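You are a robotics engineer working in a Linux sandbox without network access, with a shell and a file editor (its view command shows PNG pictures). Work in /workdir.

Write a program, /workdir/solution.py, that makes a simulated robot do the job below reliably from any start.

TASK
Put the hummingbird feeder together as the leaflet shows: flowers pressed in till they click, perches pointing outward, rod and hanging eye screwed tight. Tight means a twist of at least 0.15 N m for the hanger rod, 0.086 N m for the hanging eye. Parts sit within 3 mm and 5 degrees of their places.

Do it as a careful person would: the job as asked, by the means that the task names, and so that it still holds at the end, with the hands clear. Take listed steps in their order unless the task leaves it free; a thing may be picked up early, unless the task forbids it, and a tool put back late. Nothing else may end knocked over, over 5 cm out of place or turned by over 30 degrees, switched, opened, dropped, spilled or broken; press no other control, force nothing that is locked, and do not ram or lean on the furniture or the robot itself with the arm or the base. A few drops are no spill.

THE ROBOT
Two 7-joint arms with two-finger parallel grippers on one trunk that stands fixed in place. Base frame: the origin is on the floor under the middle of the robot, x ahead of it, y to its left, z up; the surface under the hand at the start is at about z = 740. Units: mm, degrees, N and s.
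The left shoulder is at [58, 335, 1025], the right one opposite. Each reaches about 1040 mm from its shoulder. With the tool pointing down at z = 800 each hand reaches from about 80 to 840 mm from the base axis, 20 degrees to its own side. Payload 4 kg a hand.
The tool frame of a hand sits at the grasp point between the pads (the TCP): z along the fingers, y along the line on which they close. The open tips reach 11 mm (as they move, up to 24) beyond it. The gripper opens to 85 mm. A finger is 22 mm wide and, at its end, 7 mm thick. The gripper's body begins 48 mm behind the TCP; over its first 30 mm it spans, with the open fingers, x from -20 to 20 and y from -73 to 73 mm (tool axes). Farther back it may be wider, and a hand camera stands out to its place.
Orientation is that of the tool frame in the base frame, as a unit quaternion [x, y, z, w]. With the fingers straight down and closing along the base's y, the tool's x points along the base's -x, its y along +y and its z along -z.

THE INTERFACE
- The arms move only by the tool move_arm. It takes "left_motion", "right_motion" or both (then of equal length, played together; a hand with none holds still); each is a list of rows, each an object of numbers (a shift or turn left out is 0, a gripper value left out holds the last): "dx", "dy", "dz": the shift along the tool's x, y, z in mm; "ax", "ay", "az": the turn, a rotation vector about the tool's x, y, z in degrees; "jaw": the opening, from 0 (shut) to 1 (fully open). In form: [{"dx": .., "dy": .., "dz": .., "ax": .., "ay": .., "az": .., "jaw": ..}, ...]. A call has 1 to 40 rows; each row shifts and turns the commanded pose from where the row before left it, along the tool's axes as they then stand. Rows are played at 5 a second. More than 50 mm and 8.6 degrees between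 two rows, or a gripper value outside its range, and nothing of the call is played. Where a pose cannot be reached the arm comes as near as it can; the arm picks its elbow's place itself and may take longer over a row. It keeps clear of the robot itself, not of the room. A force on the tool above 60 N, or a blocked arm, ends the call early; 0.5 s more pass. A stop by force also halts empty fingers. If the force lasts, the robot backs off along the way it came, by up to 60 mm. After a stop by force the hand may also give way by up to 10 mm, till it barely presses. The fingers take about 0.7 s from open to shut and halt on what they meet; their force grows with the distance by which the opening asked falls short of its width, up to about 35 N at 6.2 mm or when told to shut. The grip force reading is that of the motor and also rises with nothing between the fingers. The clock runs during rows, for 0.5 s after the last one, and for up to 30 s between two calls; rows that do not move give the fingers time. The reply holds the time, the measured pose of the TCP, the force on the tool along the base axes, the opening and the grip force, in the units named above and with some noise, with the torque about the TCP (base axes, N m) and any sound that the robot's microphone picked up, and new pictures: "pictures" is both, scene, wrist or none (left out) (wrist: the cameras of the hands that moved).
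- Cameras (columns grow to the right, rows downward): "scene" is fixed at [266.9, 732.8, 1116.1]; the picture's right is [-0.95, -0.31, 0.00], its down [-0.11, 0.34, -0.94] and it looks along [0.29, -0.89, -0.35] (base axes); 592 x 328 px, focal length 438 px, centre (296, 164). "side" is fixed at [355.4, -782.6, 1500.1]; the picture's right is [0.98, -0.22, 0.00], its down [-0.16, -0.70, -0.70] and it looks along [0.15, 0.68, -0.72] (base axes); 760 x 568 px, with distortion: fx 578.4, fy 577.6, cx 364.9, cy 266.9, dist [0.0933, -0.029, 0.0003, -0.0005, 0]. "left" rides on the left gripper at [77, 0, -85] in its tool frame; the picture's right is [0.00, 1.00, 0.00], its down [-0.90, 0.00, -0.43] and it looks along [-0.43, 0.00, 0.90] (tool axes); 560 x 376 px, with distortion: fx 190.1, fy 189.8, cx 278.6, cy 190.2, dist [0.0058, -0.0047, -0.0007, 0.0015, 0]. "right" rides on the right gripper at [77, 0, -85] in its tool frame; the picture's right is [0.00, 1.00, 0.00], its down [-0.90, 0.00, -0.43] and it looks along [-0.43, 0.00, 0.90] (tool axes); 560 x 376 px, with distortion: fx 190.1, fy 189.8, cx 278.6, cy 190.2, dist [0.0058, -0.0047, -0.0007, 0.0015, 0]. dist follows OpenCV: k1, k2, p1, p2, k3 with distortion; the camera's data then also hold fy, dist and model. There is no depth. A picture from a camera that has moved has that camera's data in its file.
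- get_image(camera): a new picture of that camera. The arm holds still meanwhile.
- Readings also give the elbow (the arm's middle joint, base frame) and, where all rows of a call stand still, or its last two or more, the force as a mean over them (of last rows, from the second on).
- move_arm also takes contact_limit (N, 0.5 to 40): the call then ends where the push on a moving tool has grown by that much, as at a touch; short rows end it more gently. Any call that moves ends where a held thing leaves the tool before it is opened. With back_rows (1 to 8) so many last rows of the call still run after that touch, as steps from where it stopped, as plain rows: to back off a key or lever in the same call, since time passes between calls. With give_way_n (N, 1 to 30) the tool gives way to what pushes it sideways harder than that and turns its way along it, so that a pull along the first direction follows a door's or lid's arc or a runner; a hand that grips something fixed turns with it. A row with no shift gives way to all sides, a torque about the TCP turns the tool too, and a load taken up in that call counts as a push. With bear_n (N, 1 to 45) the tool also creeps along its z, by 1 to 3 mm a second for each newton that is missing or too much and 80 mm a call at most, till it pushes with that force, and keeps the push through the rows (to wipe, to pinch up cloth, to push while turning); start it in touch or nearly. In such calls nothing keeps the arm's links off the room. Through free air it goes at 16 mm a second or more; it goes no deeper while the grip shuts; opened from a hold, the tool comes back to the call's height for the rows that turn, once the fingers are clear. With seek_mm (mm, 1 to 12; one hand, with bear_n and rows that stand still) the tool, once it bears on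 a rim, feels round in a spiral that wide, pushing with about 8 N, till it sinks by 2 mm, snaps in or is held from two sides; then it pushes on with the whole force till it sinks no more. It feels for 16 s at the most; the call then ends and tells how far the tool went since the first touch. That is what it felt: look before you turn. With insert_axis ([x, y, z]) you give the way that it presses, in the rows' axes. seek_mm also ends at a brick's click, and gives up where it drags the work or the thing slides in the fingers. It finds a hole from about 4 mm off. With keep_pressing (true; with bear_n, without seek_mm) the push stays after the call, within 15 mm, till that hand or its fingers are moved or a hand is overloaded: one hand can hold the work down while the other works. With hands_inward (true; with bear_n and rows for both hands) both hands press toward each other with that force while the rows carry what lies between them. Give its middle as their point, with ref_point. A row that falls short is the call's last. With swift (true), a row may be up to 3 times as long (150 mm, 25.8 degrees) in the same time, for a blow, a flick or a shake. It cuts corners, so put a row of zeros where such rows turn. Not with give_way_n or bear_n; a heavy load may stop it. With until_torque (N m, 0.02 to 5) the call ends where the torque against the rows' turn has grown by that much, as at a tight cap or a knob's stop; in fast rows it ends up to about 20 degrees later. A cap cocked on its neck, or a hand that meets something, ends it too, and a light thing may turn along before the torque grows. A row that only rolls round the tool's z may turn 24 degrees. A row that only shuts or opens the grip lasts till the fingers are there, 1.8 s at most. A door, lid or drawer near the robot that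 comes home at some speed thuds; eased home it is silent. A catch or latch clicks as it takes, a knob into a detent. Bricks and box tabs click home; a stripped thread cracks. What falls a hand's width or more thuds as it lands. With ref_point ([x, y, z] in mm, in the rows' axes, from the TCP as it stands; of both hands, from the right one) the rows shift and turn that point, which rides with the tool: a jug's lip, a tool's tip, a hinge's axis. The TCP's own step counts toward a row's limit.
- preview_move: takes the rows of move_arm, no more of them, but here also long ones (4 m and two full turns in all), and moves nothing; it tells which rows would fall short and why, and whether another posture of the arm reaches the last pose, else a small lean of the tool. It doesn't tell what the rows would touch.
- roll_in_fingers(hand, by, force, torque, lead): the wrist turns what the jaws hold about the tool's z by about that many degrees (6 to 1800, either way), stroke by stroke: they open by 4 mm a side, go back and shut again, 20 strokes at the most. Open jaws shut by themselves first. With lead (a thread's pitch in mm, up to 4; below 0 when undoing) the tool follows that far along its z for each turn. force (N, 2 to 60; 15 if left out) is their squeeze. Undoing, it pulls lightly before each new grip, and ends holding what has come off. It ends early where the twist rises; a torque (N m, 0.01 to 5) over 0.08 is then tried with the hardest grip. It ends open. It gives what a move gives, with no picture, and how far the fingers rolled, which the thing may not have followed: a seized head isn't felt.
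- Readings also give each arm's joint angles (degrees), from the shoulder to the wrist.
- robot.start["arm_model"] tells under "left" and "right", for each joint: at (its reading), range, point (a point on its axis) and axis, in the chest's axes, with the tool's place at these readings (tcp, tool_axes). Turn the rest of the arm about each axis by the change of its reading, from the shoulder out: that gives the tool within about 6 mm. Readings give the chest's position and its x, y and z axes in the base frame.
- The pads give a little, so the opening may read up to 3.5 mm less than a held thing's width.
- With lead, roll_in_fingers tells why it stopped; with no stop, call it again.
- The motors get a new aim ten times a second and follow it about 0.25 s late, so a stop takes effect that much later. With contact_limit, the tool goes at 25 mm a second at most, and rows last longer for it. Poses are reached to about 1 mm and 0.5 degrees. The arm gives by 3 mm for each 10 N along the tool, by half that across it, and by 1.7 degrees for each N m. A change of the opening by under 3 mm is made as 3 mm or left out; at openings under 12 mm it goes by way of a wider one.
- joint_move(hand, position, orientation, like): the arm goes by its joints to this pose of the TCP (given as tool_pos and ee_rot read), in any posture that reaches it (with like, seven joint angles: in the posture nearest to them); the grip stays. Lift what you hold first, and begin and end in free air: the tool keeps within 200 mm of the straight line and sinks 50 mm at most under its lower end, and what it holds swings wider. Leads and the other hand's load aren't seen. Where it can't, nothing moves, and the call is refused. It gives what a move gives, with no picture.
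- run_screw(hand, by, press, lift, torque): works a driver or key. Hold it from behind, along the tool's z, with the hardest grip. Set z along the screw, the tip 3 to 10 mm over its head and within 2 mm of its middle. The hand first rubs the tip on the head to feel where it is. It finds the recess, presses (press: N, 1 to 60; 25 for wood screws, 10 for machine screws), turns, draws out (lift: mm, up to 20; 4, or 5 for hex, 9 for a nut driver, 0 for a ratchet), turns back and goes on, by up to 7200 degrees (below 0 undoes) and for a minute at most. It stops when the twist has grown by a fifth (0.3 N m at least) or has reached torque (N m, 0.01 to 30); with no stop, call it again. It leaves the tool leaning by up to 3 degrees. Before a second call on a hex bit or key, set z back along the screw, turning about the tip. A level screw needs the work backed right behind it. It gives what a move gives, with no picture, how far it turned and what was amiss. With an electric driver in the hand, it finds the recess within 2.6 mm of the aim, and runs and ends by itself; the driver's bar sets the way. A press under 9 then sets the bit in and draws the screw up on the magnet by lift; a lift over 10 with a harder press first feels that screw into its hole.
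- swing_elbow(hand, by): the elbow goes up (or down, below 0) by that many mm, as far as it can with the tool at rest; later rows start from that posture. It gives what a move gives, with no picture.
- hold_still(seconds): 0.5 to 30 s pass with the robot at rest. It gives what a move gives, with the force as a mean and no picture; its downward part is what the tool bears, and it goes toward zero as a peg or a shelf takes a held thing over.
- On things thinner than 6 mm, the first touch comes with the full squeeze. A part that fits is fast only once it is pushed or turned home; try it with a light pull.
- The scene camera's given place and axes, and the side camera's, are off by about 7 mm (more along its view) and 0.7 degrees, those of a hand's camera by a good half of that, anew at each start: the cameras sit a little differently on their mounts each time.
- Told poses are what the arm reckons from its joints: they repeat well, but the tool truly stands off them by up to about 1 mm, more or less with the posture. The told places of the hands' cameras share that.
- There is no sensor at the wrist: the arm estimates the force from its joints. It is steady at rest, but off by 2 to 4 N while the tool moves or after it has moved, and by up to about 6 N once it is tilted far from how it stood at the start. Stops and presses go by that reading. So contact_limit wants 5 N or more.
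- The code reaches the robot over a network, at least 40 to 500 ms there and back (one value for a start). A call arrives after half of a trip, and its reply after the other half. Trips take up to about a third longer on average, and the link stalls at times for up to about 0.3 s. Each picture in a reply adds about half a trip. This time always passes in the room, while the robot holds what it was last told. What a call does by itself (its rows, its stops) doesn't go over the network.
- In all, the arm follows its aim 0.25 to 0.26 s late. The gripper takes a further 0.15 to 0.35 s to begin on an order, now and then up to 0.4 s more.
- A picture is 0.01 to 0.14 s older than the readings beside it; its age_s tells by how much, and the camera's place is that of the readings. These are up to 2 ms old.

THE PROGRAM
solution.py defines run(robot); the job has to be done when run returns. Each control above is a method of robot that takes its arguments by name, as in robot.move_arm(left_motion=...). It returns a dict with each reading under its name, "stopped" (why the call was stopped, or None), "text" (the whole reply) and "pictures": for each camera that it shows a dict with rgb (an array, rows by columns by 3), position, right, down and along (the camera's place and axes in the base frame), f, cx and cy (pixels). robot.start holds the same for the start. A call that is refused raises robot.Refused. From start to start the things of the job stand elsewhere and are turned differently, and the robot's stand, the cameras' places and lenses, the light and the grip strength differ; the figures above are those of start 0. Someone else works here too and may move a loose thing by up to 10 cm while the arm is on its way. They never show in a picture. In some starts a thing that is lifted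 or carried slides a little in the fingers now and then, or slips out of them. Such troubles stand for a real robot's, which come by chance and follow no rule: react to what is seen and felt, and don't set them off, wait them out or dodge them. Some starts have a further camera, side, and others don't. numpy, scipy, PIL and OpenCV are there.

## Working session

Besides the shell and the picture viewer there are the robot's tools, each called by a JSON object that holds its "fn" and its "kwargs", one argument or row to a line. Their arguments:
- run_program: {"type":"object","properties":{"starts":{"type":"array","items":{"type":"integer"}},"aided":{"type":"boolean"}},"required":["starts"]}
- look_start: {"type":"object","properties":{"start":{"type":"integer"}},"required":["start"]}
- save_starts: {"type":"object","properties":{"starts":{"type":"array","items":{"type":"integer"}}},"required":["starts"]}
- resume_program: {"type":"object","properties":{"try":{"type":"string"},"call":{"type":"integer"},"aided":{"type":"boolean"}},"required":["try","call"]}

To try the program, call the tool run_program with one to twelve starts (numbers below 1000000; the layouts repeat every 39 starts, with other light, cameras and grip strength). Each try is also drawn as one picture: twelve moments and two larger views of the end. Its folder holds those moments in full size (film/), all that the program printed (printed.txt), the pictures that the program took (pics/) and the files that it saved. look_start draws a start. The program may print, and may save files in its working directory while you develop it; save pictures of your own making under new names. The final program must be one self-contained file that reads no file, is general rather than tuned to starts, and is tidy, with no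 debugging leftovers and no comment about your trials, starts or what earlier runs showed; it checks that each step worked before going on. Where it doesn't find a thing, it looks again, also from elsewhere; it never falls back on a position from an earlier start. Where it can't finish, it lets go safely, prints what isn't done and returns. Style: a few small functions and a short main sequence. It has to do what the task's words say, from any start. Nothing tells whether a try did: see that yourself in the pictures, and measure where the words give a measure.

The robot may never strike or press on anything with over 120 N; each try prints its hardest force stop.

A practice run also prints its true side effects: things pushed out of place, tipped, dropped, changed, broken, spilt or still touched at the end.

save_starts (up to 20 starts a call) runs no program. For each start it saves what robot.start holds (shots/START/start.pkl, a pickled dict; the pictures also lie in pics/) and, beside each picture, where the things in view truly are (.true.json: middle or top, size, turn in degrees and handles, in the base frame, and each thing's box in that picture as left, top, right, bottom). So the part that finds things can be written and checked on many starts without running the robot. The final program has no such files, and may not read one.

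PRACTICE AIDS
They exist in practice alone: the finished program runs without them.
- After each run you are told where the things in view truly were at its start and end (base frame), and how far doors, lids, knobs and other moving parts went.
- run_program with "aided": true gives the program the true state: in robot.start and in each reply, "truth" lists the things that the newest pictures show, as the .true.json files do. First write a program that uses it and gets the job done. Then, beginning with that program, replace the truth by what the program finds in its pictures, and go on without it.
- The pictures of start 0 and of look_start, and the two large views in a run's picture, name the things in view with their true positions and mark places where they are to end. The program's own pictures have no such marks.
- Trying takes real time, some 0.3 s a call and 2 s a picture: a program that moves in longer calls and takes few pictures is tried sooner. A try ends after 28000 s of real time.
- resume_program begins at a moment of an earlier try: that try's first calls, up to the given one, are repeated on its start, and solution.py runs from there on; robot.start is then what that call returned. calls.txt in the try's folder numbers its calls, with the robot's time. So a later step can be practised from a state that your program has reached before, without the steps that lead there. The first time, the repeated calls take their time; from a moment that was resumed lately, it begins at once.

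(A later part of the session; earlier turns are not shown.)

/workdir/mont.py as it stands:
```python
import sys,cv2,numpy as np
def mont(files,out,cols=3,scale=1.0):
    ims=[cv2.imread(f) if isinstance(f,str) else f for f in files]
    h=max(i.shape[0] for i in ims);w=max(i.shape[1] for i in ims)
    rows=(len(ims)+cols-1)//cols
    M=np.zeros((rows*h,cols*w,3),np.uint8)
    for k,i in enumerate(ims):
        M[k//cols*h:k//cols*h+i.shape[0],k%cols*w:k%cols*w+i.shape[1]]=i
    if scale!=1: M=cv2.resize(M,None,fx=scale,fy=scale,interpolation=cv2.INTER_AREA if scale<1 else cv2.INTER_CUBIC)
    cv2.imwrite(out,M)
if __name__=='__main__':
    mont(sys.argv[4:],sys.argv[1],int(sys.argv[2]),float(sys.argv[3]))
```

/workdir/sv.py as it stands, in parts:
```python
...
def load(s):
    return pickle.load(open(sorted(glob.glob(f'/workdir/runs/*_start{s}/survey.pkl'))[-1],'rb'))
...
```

View /workdir/v/m.png

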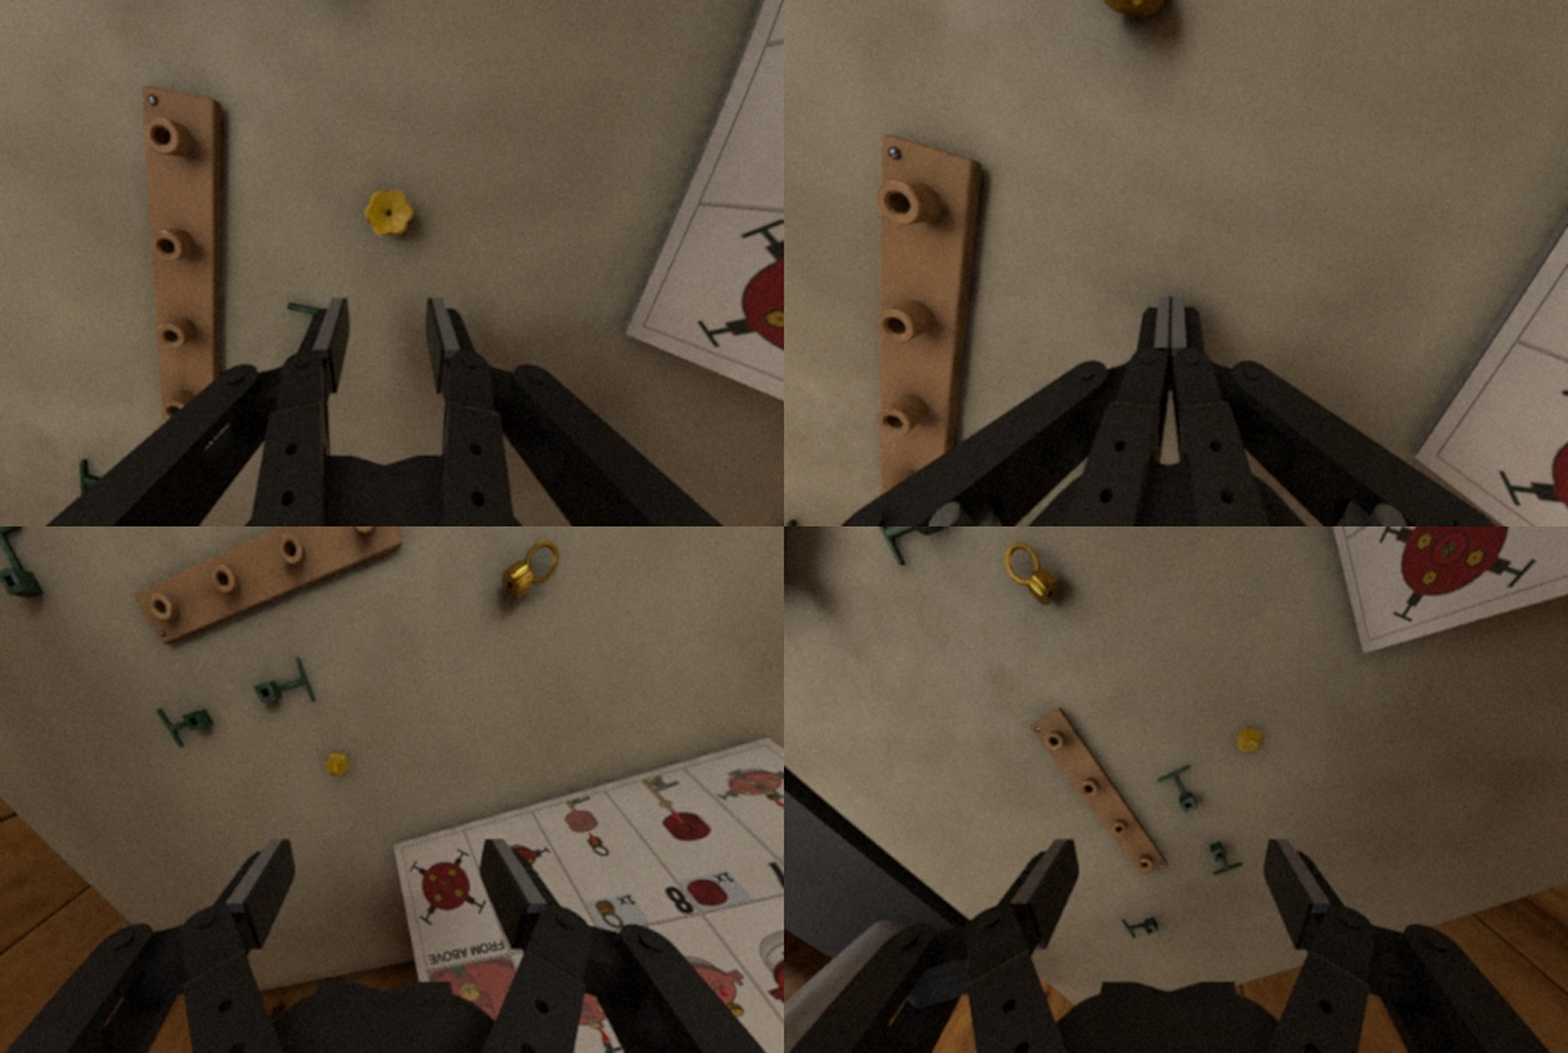

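```bash
cd /workdir && grep ' play ' runs/014_start2/log.txt | awk -F'[][|]' '$2>1240 && $2<1300' | cut -c1-330 | sed 's/{[^}]*}//' | head -30; ls runs/014_start2/pics/*.png | sed 's/.*\///' | tail -22 | tr '\n' ' '
```

```text
[1240.5|1841] r play 6  [-0.67  0.3   0.4   0.08  0.08 -0.15] p=[ 376.6 -530.7  939.6] roll=63 gap=85.1 F=[1.2, 1.0, -0.6] Tz=0.04 q7=95.0  
[1243.6|1849] r play 9  [-0.04 -0.41 -0.1   0.24  0.09 -0.04] p=[ 331.7 -467.4  940.1] roll=168 gap=85.1 F=[-0.5, -2.1, -1.0] Tz=0.02 q7=15.3  
[1247.2|1855] r play 7  [-0.59 -0.18  0.62  0.01 -0.12  0.02] p=[ 588.7 -279.6  834.5] roll=248 gap=37.5 F=[-0.7, -1.5, -1.0] Tz=0.08 q7=-48.7  
[1249.1|1860] r play 4  [-0.06  0.14  0.22  0.01 -0.12  0.02] p=[ 650.  -246.9  809.3] roll=250 gap=37.5 F=[-0.7, -0.6, 0.4] Tz=0.16 q7=-53.2  
[1253.3|1867] r play 5  [-0.19  0.03 -0.08 -0.12  0.01 -0.19] p=[ 671.2 -285.6  780.9] roll=248 gap=37.5 F=[-0.3, -2.0, 1.1] Tz=0.07 q7=-51.6  
[1255.1|1870] r play 3  [ 0.19  0.35  0.15 -0.12  0.01 -0.19] p=[ 671.1 -286.1  766.2] roll=248 gap=37.5 F=[-1.0, -1.7, 1.1] Tz=0.22 q7=-51.4  
[1256.7|1874] r play 1  [ 0.17  0.03 -0.3  -0.02  0.11 -0.13] p=[ 671.3 -286.   766.6] roll=248 gap=25.5 F=[-0.9, -1.6, 1.3] Tz=0.2 q7=-51.4  
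[1261.4|1886] r play 18  [ 0.67 -0.87  0.91 -0.11 -0.15  0.16] p=[401.4  92.  844.5] roll=251 gap=25.5 F=[0.5, 0.5, 0.2] Tz=0.05 q7=-61.3   TRUTH [([360.0, 63.0, 792.0], 1.0, 0), ([407.0, 110.0, 792.0], 54.0, 0), ([404.0, 91.0, 828.0], -93.0, 174)]
[1266.2|1895] r play 18  [ 0.15 -0.09 -0.1   0.38  0.18 -0.09] p=[ 671.6 -286.   776.3] roll=248 gap=25.5 F=[-0.4, 0.3, 0.1] Tz=0.09 q7=-50.6   TRUTH [([672.0, -287.0, 760.0], -140.0, 180)]
[1267.8|1898] r play 3  [-0.77 -0.06 -1.76  0.38  0.18 -0.09] p=[ 671.1 -285.1  766.4] roll=248 gap=25.5 F=[0.5, -0.9, 1.3] Tz=0.14 q7=-50.5  stopped in row 3 (right hand): the force on the tool changed by as much as was asked; the commanded pose now l TRUTH [([672.0, -287.0, 750.0], -140.0, 1
[1269.2|1901] r play 1  [ 0.04 -0.09  0.1  -0.    0.   -0.  ] p=[ 671.2 -285.1  766.3] roll=248 gap=38.0 F=[0.7, -0.9, 1.1] Tz=0.15 q7=-50.5   TRUTH [([672.0, -287.0, 750.0], -140.0, 180)]
[1270.5|1902] r play 1  [ 0.04 -0.06 -0.03 -0.    0.   -0.  ] p=[ 671.2 -285.1  766.4] roll=248 gap=49.9 F=[0.9, -0.7, 1.0] Tz=0.14 q7=-50.5  
[1273.8|1909] r play 12  [-2.17  0.26 -0.2   0.    0.   -0.07] p=[357.1  62.9 940.2] roll=200 gap=85.1 F=[-0.4, 0.8, 0.7] Tz=0.15 q7=-16.0  
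[1276.9|1915] r play 9  [ 0.09 -0.8  -0.5   0.    0.   -0.23] p=[381.9 137.8 940.5] roll=302 gap=85.1 F=[0.5, -1.9, -0.3] Tz=-0.04 q7=-98.3  
[1281.4|1923] r play 11  [ 0.15 -0.48  0.26  0.01 -0.21  0.07] p=[ 589.7 -279.   834.9] roll=250 gap=37.5 F=[0.4, -1.4, -2.0] Tz=0.05 q7=-41.4  
[1283.3|1926] r play 4  [ 0.09  0.1   0.73  0.11 -0.27  0.07] p=[ 651.5 -247.9  808.8] roll=252 gap=37.5 F=[-1.3, -2.4, -0.1] Tz=0.14 q7=-46.6  
[1287.7|1934] r play 5  [-0.51 -0.46 -0.31 -0.17  0.18 -0.22] p=[ 671.  -284.4  781.1] roll=243 gap=37.5 F=[-1.1, -0.5, -0.8] Tz=0.04 q7=-39.2  
[1289.5|1936] r play 3  [-0.07 -0.05 -0.08 -0.23  0.08 -0.12] p=[ 670.9 -285.   766.4] roll=243 gap=37.5 F=[-0.7, -0.4, 0.7] Tz=0.29 q7=-38.9  
[1291.0|1939] r play 1  [ 0.01 -0.12 -0.15 -0.11  0.16 -0.08] p=[ 671.  -285.   766.5] roll=243 gap=25.5 F=[-0.8, -0.2, 0.7] Tz=0.28 q7=-38.9  
[1295.3|1947] r play 16  [ 0.18 -0.53 -0.19  0.03  0.08  0.05] p=[402.9 111.2 845.7] roll=248 gap=25.5 F=[0.6, -1.4, -1.0] Tz=0.08 q7=-48.0   TRUTH [([360.0, 63.0, 792.0], 1.0, 0), ([359.0, 157.0, 792.0], 3.0, 0), ([407.0, 110.0, 792.0], 54.0, 0), ([406.0, 110.0, 829.0], -94.0, 174)]
[1297.0|1951] r play 3  [ 0.17 -0.14 -0.33  0.02  0.07  0.11] p=[403.5 111.5 830.8] roll=247 gap=25.5 F=[3.1, 0.4, -0.7] Tz=0.1 q7=-45.6   TRUTH [([360.0, 63.0, 792.0], 1.0, 0), ([359.0, 157.0, 792.0], 3.0, 0), ([407.0, 110.0, 792.0], 54.0, 0), ([407.0, 111.0, 814.0], -92.0, 174)]
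[1298.3|1953] r play 3  [  2.71  -0.57 -12.17   0.02   0.07   0.11] p=[404.  111.9 828.9] roll=247 gap=25.5 F=[2.6, -0.1, 0.3] Tz=0.08 q7=-45.6  stopped in row 1 (right hand): the force on the tool changed by as much as was asked; the commanded pose now l TRUTH [([360.0, 63.0, 792.0], 1.0, 0),
428_left.png 429_left.png 431_right.png 432_right.png 433_right.png 434_right.png 435_right.png 436_right.png 439_right.png 440_right.png 441_right.png 442_right.png 445_right.png 446_right.png 451_right.png 452_right.png 453_right.png 454_right.png 457_right.png 458_right.png 469_right.png 470_right.png 
```

```bash
cd /workdir && grep ' play ' runs/014_start0/log.txt | awk -F'[][|]' '$2>555 && $2<576' | cut -c1-300 | sed 's/{[^}]*}//' | head -30; python - <<'E'
import glob,json,os
for f in sorted(glob.glob('runs/014_start0/pics/*_left.json'))[-22:]:
    j=json.load(open(f)); print(os.path.basename(f),j['position'],end='; ')
E
```

```text
[555.2|1020] l play 1  [ 0.  -0.   0.1 -0.   0.   0. ] p=[349.1  38.7 926. ] roll=204 gap=65.0 F=[-0.2, -0.7, 0.8] Tz=0.03 q7=-3.0   TRUTH [([348.0, 39.0, 911.0], 79.0, 0)]
[559.8|1025] l play 13  [ 0.84  0.12 -0.21  0.03 -0.01 -0.09] p=[492.3 -25.9 827.8] roll=140 gap=39.9 F=[-0.3, -0.7, 1.0] Tz=0.21 q7=96.3  
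[561.7|1029] l play 6  [ 0.1  -0.15 -0.37 -0.03  0.01  0.06] p=[563.3 -12.2 784.2] roll=134 gap=39.9 F=[-0.9, -1.5, 0.8] Tz=0.31 q7=99.6  
[564.9|1032] l play 7  [ 0.62  0.27 -0.42 -0.11  0.01  0.14] p=[590.  -71.1 793.9] roll=140 gap=39.9 F=[-0.5, -0.9, 1.3] Tz=0.18 q7=95.1  
[567.1|1036] l play 3  [ 0.14 -0.45  0.21 -0.11  0.01  0.14] p=[590.7 -70.9 765.8] roll=140 gap=39.9 F=[-1.5, -2.2, 1.0] Tz=0.31 q7=103.1  
[568.5|1038] l play 1  [-0.14 -0.26  0.2  -0.08  0.01  0.1 ] p=[590.6 -70.8 765.6] roll=140 gap=0.0 F=[-0.7, -1.5, 0.7] Tz=0.19 q7=103.1  
[569.6|1041] l play 1  [-0.07 -0.28  0.17 -0.06  0.    0.07] p=[590.7 -70.8 765.6] roll=140 gap=12.2 F=[-0.6, -1.4, 0.7] Tz=0.18 q7=103.1  
[572.9|1048] l play 9  [ 0.27  0.14 -0.1   0.26 -0.   -0.14] p=[620.7 -31.4 940.1] roll=86 gap=85.1 F=[0.6, -0.4, 0.9] Tz=0.0 q7=95.8  
[575.5|1054] l play 9  [-0.31  0.36 -0.2  -0.11  0.03 -0.27] p=[545.7 -47.8 940.2] roll=191 gap=85.1 F=[1.3, 0.2, -0.4] Tz=-0.02 q7=10.2  
181_left.json [629.8, 236.0, 1040.1]; 182_left.json [699.4, 234.1, 1014.9]; 185_left.json [699.6, 196.3, 942.1]; 186_left.json [338.6, 109.8, 1036.5]; 193_left.json [340.9, 111.9, 999.8]; 200_left.json [342.4, 114.0, 979.5]; 207_left.json [343.6, 112.8, 977.8]; 214_left.json [341.8, 116.0, 977.8]; 220_left.json [344.8, 116.5, 977.2]; 227_left.json [344.5, 116.6, 976.8]; 234_left.json [345.8, 117.4, 973.6]; 240_left.json [345.8, 119.1, 973.8]; 247_left.json [345.9, 118.3, 972.6]; 254_left.json [630.0, 170.6, 951.7]; 255_left.json [606.9, 236.8, 930.7]; 258_left.json [648.3, 250.6, 854.4]; 259_left.json [424.3, 17.3, 1065.9]; 263_left.json [490.1, -19.9, 941.4]; 264_left.json [561.2, -5.9, 897.9]; 268_left.json [588.6, -64.6, 879.5]; 270_left.json [573.6, -90.8, 1024.0]; 271_left.json [614.4, -81.7, 1024.4]; 
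```

```bash
cd /workdir && python mont.py v/m.png 2 1.4 runs/014_start0/pics/{263,264,268,270}_left.png && echo ok
```

```text
ok
```

View /workdir/v/m.png

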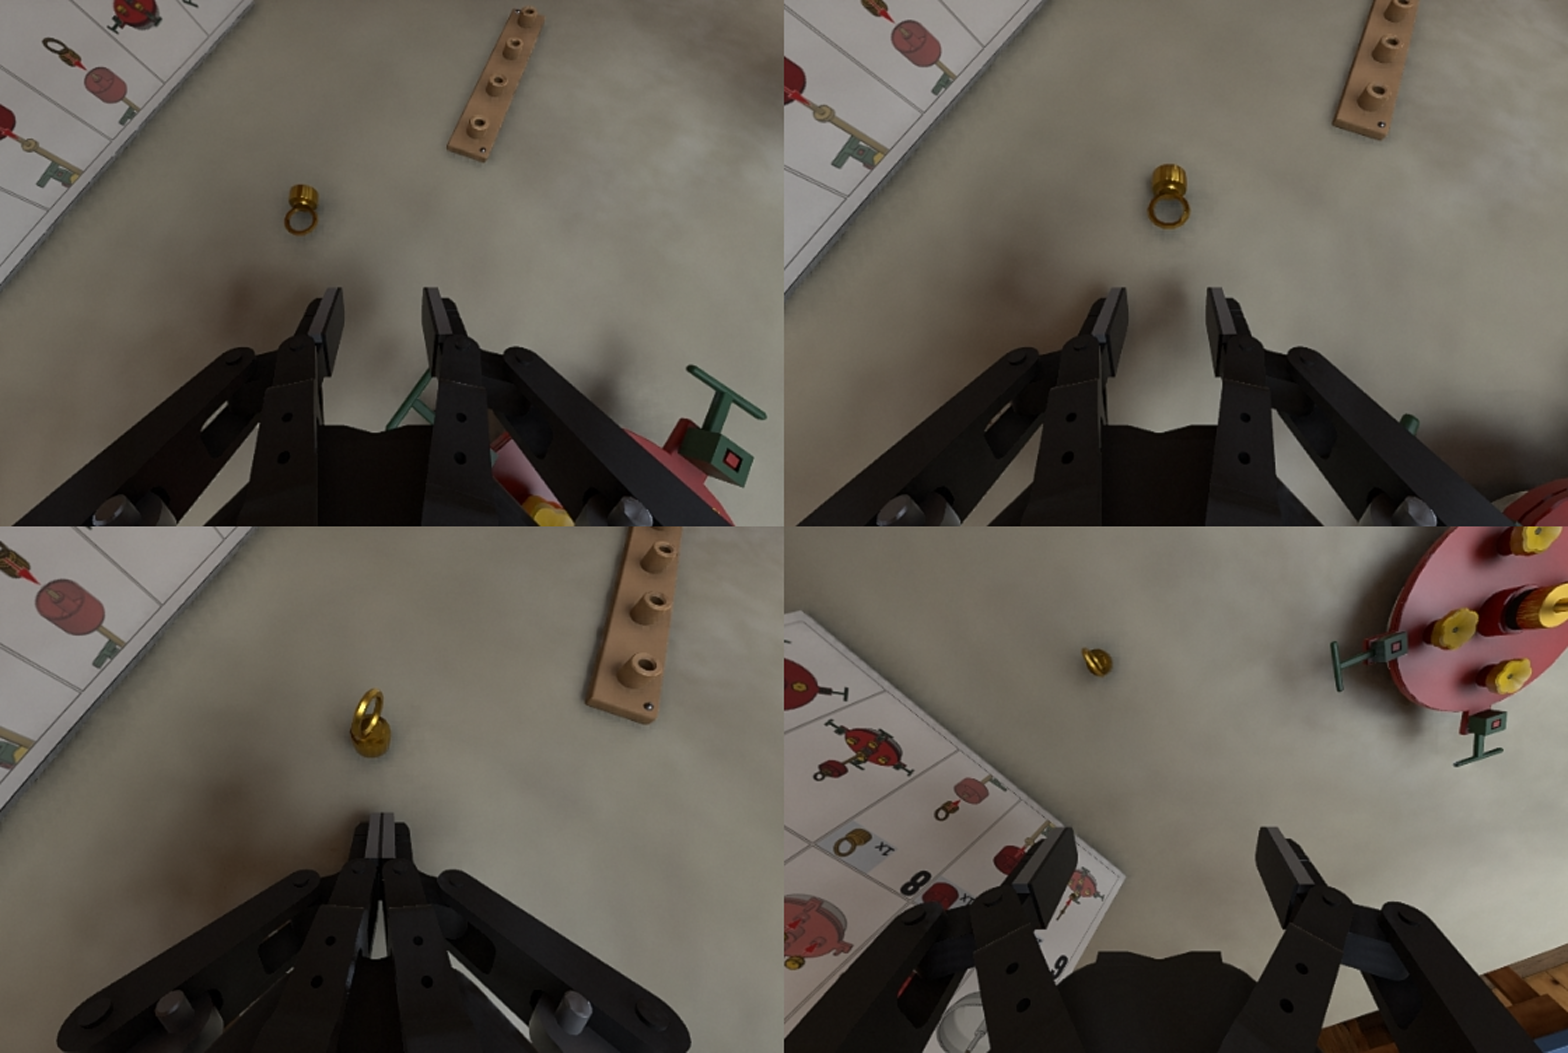

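```bash
cd /workdir && grep -n -E ' (564.9|567.1|568.5) s' runs/014_start0/calls.txt; cat > solution.py <<'E'
def show(tag,r):
    print(tag,r['clock'],r['left_finger_gap'],r['right_finger_gap'],[(t['name'],t['centre'],t['yaw'],t['tilt']) for t in r.get('truth',[]) if ('eye' in t['name'] or 'flower' in t['name']) and t['centre'][2]<770])
def run(robot):
    h='left' if 35<robot.start['left_finger_gap']<45 else 'right'
    show('a',robot.move_arm(**{h+'_motion':[{}]},pictures='both'))
    show('b',robot.move_arm(**{h+'_motion':[{'jaw':0}]},pictures='both'))
E
```

```text
224:224 564.9 s move_arm
225:225 567.1 s move_arm
226:226 568.5 s move_arm
```

{"fn": "resume_program", "kwargs": {
  "try": "014_start2",
  "call": 77,
  "aided": true
}}

```text
start 2: the program ran to its end; ended at 225 s after 2 calls; force stops 0; side effects: none; picture: runs/015_start2/film.png
truly, at the start (base frame, mm): nectar bowl middle [633.0, 68.0, 778.0], turned -89.0 degrees; feeder cover middle [489.0, 252.0, 754.0], turned -16.0 degrees; green perch middle [496.0, 4.0, 748.0], turned 166.0 degrees; green perch middle [583.0, -419.0, 748.0], turned -92.0 degrees; green perch middle [421.0, -480.0, 748.0], turned 173.0 degrees; green perch middle [582.0, -305.0, 748.0], turned 88.0 degrees; sealing washer middle [496.0, 420.0, 744.0], turned 87.0 degrees; ant moat middle [564.0, 515.0, 755.0], turned -111.0 degrees; feeder flower middle [355.0, -116.0, 750.0], turned -19.0 degrees; feeder flower middle [464.0, -96.0, 750.0], turned -14.0 degrees; feeder flower middle [667.0, -279.0, 750.0], turned -1.0 degrees; feeder flower middle [620.0, -208.0, 750.0], turned -136.0 degrees; hanger rod middle [720.0, 235.0, 804.0], turned -83.0 degrees; hanging eye middle [564.0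, -69.0, 752.0], turned -164.0 degrees; feeder leaflet middle [886.0, -48.0, 873.0], turned -89.0 degrees
truly, at the end (base frame, mm): nectar bowl middle [359.0, 110.0, 778.0], turned -108.0 degrees; feeder cover middle [360.0, 110.0, 783.0], turned -44.0 degrees; green perch middle [496.0, 4.0, 748.0], turned 166.0 degrees; green perch middle [583.0, -419.0, 748.0], turned -92.0 degrees; green perch middle [421.0, -480.0, 748.0], turned 173.0 degrees; green perch middle [582.0, -305.0, 748.0], turned 88.0 degrees; sealing washer middle [496.0, 420.0, 744.0], turned 87.0 degrees; ant moat middle [564.0, 515.0, 755.0], turned -111.0 degrees; feeder flower middle [360.0, 63.0, 792.0], turned 1.0 degrees; feeder flower middle [359.0, 157.0, 792.0], turned 3.0 degrees; feeder flower middle [407.0, 110.0, 792.0], turned 54.0 degrees; feeder flower middle [672.0, -287.0, 750.0], turned -141.0 degrees; hanger rod middle [720.0, 235.0, 804.0], turned -83.0 degrees; hanging eye middle [564.0, -69.0, 752.0], turned -164.0 degrees; feeder leaflet middle [886.0, -48.0, 873.0], turned -89.0 degrees
a 222.3 0.0 38.0 [('feeder flower', [672.0, -287.0, 750.0], -141.0, 180), ('hanging eye', [564.0, -69.0, 752.0], -164.0, 90)]
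b 224.3 0.0 0.0 [('feeder flower', [672.0, -287.0, 750.0], -141.0, 180), ('hanging eye', [564.0, -69.0, 752.0], -164.0, 90)]
```

{"fn": "resume_program", "kwargs": {
  "try": "014_start0",
  "call": 225,
  "aided": true
}}

```text
start 0: the program ran to its end; ended at 569 s after 2 calls; force stops 0; side effects: hf eye is still touched; picture: runs/016_start0/film.png
truly, at the start (base frame, mm): nectar bowl middle [642.0, 62.0, 778.0], turned 172.0 degrees; feeder cover middle [409.0, 178.0, 754.0], turned -106.0 degrees; green perch middle [637.0, -427.0, 748.0], turned -7.0 degrees; green perch middle [435.0, -112.0, 748.0], turned -52.0 degrees; green perch middle [310.0, -341.0, 748.0], turned -28.0 degrees; green perch middle [606.0, -284.0, 748.0], turned -50.0 degrees; sealing washer middle [501.0, -100.0, 744.0], turned -38.0 degrees; ant moat middle [574.0, 224.0, 755.0], turned 118.0 degrees; feeder flower middle [371.0, -199.0, 750.0], turned 118.0 degrees; feeder flower middle [434.0, -305.0, 750.0], turned -77.0 degrees; feeder flower middle [514.0, -490.0, 750.0], turned -163.0 degrees; feeder flower middle [717.0, -416.0, 750.0], turned 155.0 degrees; hanger rod middle [700.0, 270.0, 804.0], turned -89.0 degrees; hanging eye middle [599.0, -92.0, 752.0], turned -156.0 degrees
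truly, at the end (base frame, mm): nectar bowl middle [348.0, 38.0, 778.0], turned 121.0 degrees; feeder cover middle [348.0, 38.0, 783.0], turned -156.0 degrees; green perch middle [384.0, 134.0, 788.0], turned 75.0 degrees; green perch middle [312.0, -59.0, 788.0], turned -105.0 degrees; green perch middle [251.0, 74.0, 788.0], turned 165.0 degrees; green perch middle [444.0, 2.0, 788.0], turned -15.0 degrees; sealing washer middle [348.0, 38.0, 802.0], turned -8.0 degrees; ant moat middle [348.0, 39.0, 911.0], turned 79.0 degrees; feeder flower middle [391.0, 21.0, 792.0], turned 95.0 degrees; feeder flower middle [331.0, -6.0, 792.0], turned -70.0 degrees; feeder flower middle [365.0, 82.0, 792.0], turned -119.0 degrees; feeder flower middle [304.0, 55.0, 792.0], turned -118.0 degrees; hanger rod middle [348.0, 38.0, 870.0], turned 27.0 degrees; hanging eye middle [605.0, -103.0, 757.0], turned 111.0 degrees; feeder leaflet middle [899.0, -121.0, 873.0], turned -87.0 degrees
a 567.9 39.9 37.6 [('hanging eye', [599.0, -92.0, 752.0], -156.0, 90)]
b 569.3 4.6 37.6 [('hanging eye', [605.0, -103.0, 757.0], 111.0, 126)]
```

```bash
cd /workdir && for s in 1 3; do echo == $s; grep -v ' play ' runs/014_start$s/log.txt | grep -E 'eye| rod |inserted|TROUBLE|perch \[|pressed' | grep -v notice| cut -c1-150 | sed 's/^\[\([0-9.]*\)|[0-9]*\]/\1/' | awk '{printf "%s | ", $0} END {print ""}'; done; grep ' play ' runs/014_start1/log.txt | grep -n TRUTH | tail -14 | sed 's/{[^}]*}//' | cut -c1-260
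```

```text
== 1
79.3 l inserted cover 2.50 | 108.2 r inserted flower 3.30 | 115.6 r pressed -0.98 snap | 138.0 r inserted flower 3.30 | 145.1 r pressed -0.68 snap | 164.2 r inserted flower 3.20 | 171.8 r pressed -0.48 snap | 190.2 r inserted flower 3.21 | 197.6 r pressed -0.58 snap | 216.2 r inserted perch -0.50 | 219.1 r perch [ 0.31 -0.09  0.    0.    0.    0.88] 0.54 | 237.7 r inserted perch 0.40 | 240.3 r perch [0.16 0.05 0.   0.   0.   0.02] 0.67 | 261.3 r inserted perch 0.30 | 264.1 r perch [0.17 0.13 0.   0.   0.   0.76] 0.64 | 283.7 r inserted perch 1.10 | 286.3 r perch [ 0.01 -0.24  0.    0.    0.   -0.73] 0.52 | 303.5 r inserted washer 1.50 | 328.1 l inserted rod 7.90 | 358.1 l rod 9.60 4.70 | 377.7 l rod 8.90 4.00 | 397.7 l rod 7.80 3.20 | 417.6 l rod 7.10 2.30 | 437.3 l rod 6.90 1.60 | 457.3 l rod 5.70 1.10 | 477.0 l rod 5.30 0.20 | 496.9 l rod 4.30 0.10 | 512.3 l rod 4.50 0.00 | 533.2 l inserted moat 2.40 | 534.5 l plan cost 51.9 left eye[728.5 -90.7 751.7] y122 t90 s0.86 w23.4 hc0.2 lean 18 roll 70 -> [498.  69. 752.] t90 ground | 540.8 l plan cost 49.8 left eye[727.3 -91.6 751.7] y124 t90 s0.90 w23.4 hc0.2 lean 18 roll 72 -> [498.  69. 752.] t90 ground | 554.8 l plan cost 22.2 right eye[497.7  69.2 751.7] y-121 t90 s1.00 w28 hc0.2 lean 45 roll 279 -> [440.   0. 740.] t0 ground | 568.3 r plan cost 23.6 right eye[500.1  71.1 750.8] y-122 t91 s0.76 w28 hc4.1 lean 46 roll 275 -> [440.   0. 740.] t0 ground | 582.6 r plan cost 0.6 right eye[440.   0. 740.] y-130 t0 s1.00 w4.2 hc0.0 lean 0 roll 171 -> [ 386. -178.  926.] t0 seat | 587.2 r plan cost 0.6 right eye[440.8  -0.1 740. ] y50 t0 s0.79 w4.2 hc0.0 lean 0 roll 171 -> [ 386. -178.  926.] t0 seat | 602.0 r inserted eye 4.90 | 614.9 r eye -3 | 628.7 r eye -1 | 644.6 r eye -3 | 658.6 r eye -1 | 674.3 r eye -3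 | 688.5 r eye -2 | 704.9 r eye -5 | 718.9 r eye 36 | 
== 3
84.1 r inserted cover 1.70 | 109.8 r inserted flower 3.30 | 117.2 r pressed -0.58 snap | 139.9 r inserted flower 3.30 | 146.9 r pressed -0.88 snap | 166.1 r inserted flower 3.40 | 173.2 r pressed -0.78 snap | 193.3 r inserted flower 3.50 | 200.5 r pressed -0.58 snap | 218.7 r inserted perch -0.30 | 221.4 r perch [-0.08  0.41  0.    0.    0.   -0.5 ] 0.75 | 239.2 r inserted perch -0.30 | 241.8 r perch [-0.37  0.14  0.    0.    0.   -0.16] 0.75 | 259.8 r inserted perch 0.00 | 262.5 r perch [ 0.32  0.1   0.    0.    0.   -0.74] 0.65 | 282.8 r inserted perch 0.10 | 285.7 r perch [-0.31 -0.94  0.    0.    0.    0.44] 0.79 | 304.6 l inserted washer 1.60 | 326.5 l inserted rod 7.70 | 355.5 l rod 9.40 4.40 | 374.8 l rod 8.60 3.70 | 394.1 l rod 7.80 3.10 | 413.4 l rod 6.90 2.30 | 432.8 l rod 6.20 1.30 | 452.2 l rod 5.40 0.50 | 471.6 l rod 4.50 0.10 | 491.0 l rod 4.30 0.10 | 505.7 l rod 4.90 -0.20 | 525.0 l inserted moat 2.30 | 526.6 l plan cost 48.9 right eye[ 757.8 -420.1  751.7] y102 t90 s0.64 w28 hc0.0 lean 5 roll 341 -> [ 539. -153.  752.] t90 ground | 535.5 r plan cost 45.2 right eye[ 757.8 -419.8  751.7] y103 t90 s0.70 w28 hc0.0 lean 5 roll 340 -> [ 539. -153.  752.] t90 ground | 551.0 r plan cost 22.3 left eye[ 539.4 -152.7  751.7] y-69 t90 s1.00 w28 hc0.2 lean 45 roll 268 -> [540. 260. 740.] t0 ground | 559.9 l plan cost 25.7 left eye[ 541.3 -154.1  751.9] y-68 t92 s0.77 w28 hc4.1 lean 48 roll 265 -> [540. 260. 740.] t0 ground | 576.6 l plan cost 0.8 left eye[540. 260. 740.] y10 t0 s1.00 w4.2 hc0.0 lean 0 roll 199 -> [531.  46. 926.] t0 seat | 581.1 l plan cost 0.9 left eye[539.7 260.7 740. ] y11 t0 s0.91 w4.2 hc0.0 lean 0 roll 200 -> [531.  46. 926.] t0 seat | 594.6 l inserted eye 4.90 | 608.0 l eye -2 | 622.3 l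 eye -2 | 638.5 l eye -1 | 652.9 l eye 3 | 669.0 l eye -2 | 683.1 l eye -2 | 699.5 l eye 3 | 713.9 l eye 35 | 
209:[533.2|981] l play 3  [ 0.39 -0.07 -2.4   0.03  0.02  0.07] p=[ 385.9 -177.4  927. ] roll=212 gap=53.6 F=[0.6, 0.0, 3.1] Tz=0.13 q7=-15.5   TRUTH [([387.0, -178.0, 911.0], -137.0, 0)]
210:[534.5|983] l play 1  [-0.32  0.26  1.8  -0.    0.   -0.  ] p=[ 385.5 -177.5  925.2] roll=212 gap=65.7 F=[0.2, -0.8, -0.7] Tz=0.16 q7=-15.5   TRUTH [([387.0, -178.0, 911.0], -137.0, 0)]
216:[551.7|1005] l play 22  [ 0.36  0.41 -0.17 -0.22  0.02 -0.  ] p=[494.9  66.3 781.4] roll=187 gap=23.7 F=[0.4, 0.3, 0.0] Tz=-0.05 q7=-11.4   TRUTH [([479.0, 81.0, 762.0], -122.0, 90)]
217:[553.2|1008] l play 3  [-0.76 -0.66 -1.67 -0.14 -0.12  0.  ] p=[494.7  67.3 771.8] roll=187 gap=23.7 F=[-0.2, 0.7, 4.7] Tz=-0.06 q7=-11.6   TRUTH [([479.0, 82.0, 752.0], -122.0, 90)]
218:[554.8|1011] l play 1  [-0.53 -0.46 -1.17 -0.21 -0.05  0.01] p=[494.7  67.3 771.8] roll=187 gap=35.2 F=[0.4, 0.2, 0.6] Tz=-0.05 q7=-11.5   TRUTH [([480.0, 84.0, 752.0], -122.0, 90)]
225:[579.9|1046] r play 18  [-0.45 -0.34 -0.35 -0.17 -0.01 -0.02] p=[454.9 -12.1 787.9] roll=238 gap=27.2 F=[-3.2, 0.9, 0.9] Tz=-0.24 q7=-60.9   TRUTH [([441.0, 0.0, 774.0], -127.0, 1)]
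226:[581.4|1052] r play 3  [-0.02 -0.47  0.06 -0.17 -0.01 -0.02] p=[455.  -12.  775.8] roll=238 gap=27.2 F=[-3.2, -0.4, 0.9] Tz=-0.29 q7=-60.3   TRUTH [([441.0, 0.0, 762.0], -127.0, 1)]
227:[582.6|1056] r play 1  [-0.03 -0.4  -0.08 -0.12 -0.01 -0.01] p=[455.1 -12.  775.9] roll=238 gap=39.6 F=[-3.1, -0.7, 1.4] Tz=-0.3 q7=-60.3   TRUTH [([441.0, 0.0, 761.0], -127.0, 0)]
233:[599.3|1103] r play 22  [ 0.37  1.08 -1.7   0.34 -0.03  0.42] p=[ 386.6 -176.7  995.9] roll=72 gap=4.4 F=[-1.0, 1.7, -0.9] Tz=0.16 q7=66.3   TRUTH [([386.0, -176.0, 976.0], -46.0, 0)]
234:[600.7|1107] r play 3  [ 0.68 -0.24  0.7  -0.16 -0.32 -0.08] p=[ 386.2 -176.9  978.5] roll=71 gap=4.4 F=[0.1, -0.2, 0.8] Tz=0.1 q7=65.9   TRUTH [([386.0, -177.0, 958.0], -45.0, 0)]
235:[602.0|1112] r play 3  [ 0.15  0.47 -4.9  -0.11 -0.21 -0.08] p=[ 387.1 -176.8  970.1] roll=71 gap=4.4 F=[0.7, -0.5, 2.1] Tz=0.24 q7=65.5  stopped in row 2 (right hand): the force on the tool changed by as much as was asked; the commanded pose now l TRUTH [
236:[608.6|1143] r play 11  [ 0.21 -0.07  0.5   0.18  0.2   0.06] p=[ 387.2 -177.   969.6] roll=287 gap=4.4 F=[2.0, 0.6, 9.3] Tz=0.1 q7=-114.3   TRUTH [([387.0, -178.0, 949.0], 99.0, 0)]
237:[609.6|1147] r play 2  [-0.11  0.08 -0.09 -0.    0.    0.16] p=[ 387.1 -176.9  969.6] roll=287 gap=4.4 F=[2.7, 1.4, 3.8] Tz=0.13 q7=-114.4   TRUTH [([387.0, -177.0, 949.0], 99.0, 0)]
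238:[610.9|1150] r play 1  [-0.07 -0.04  1.14 -0.12 -0.5   0.11] p=[ 387.2 -176.9  968.4] roll=286 gap=38.0 F=[1.2, 0.5, 1.5] Tz=0.16 q7=-113.7   TRUTH [([387.0, -177.0, 949.0], 99.0, 0)]
```

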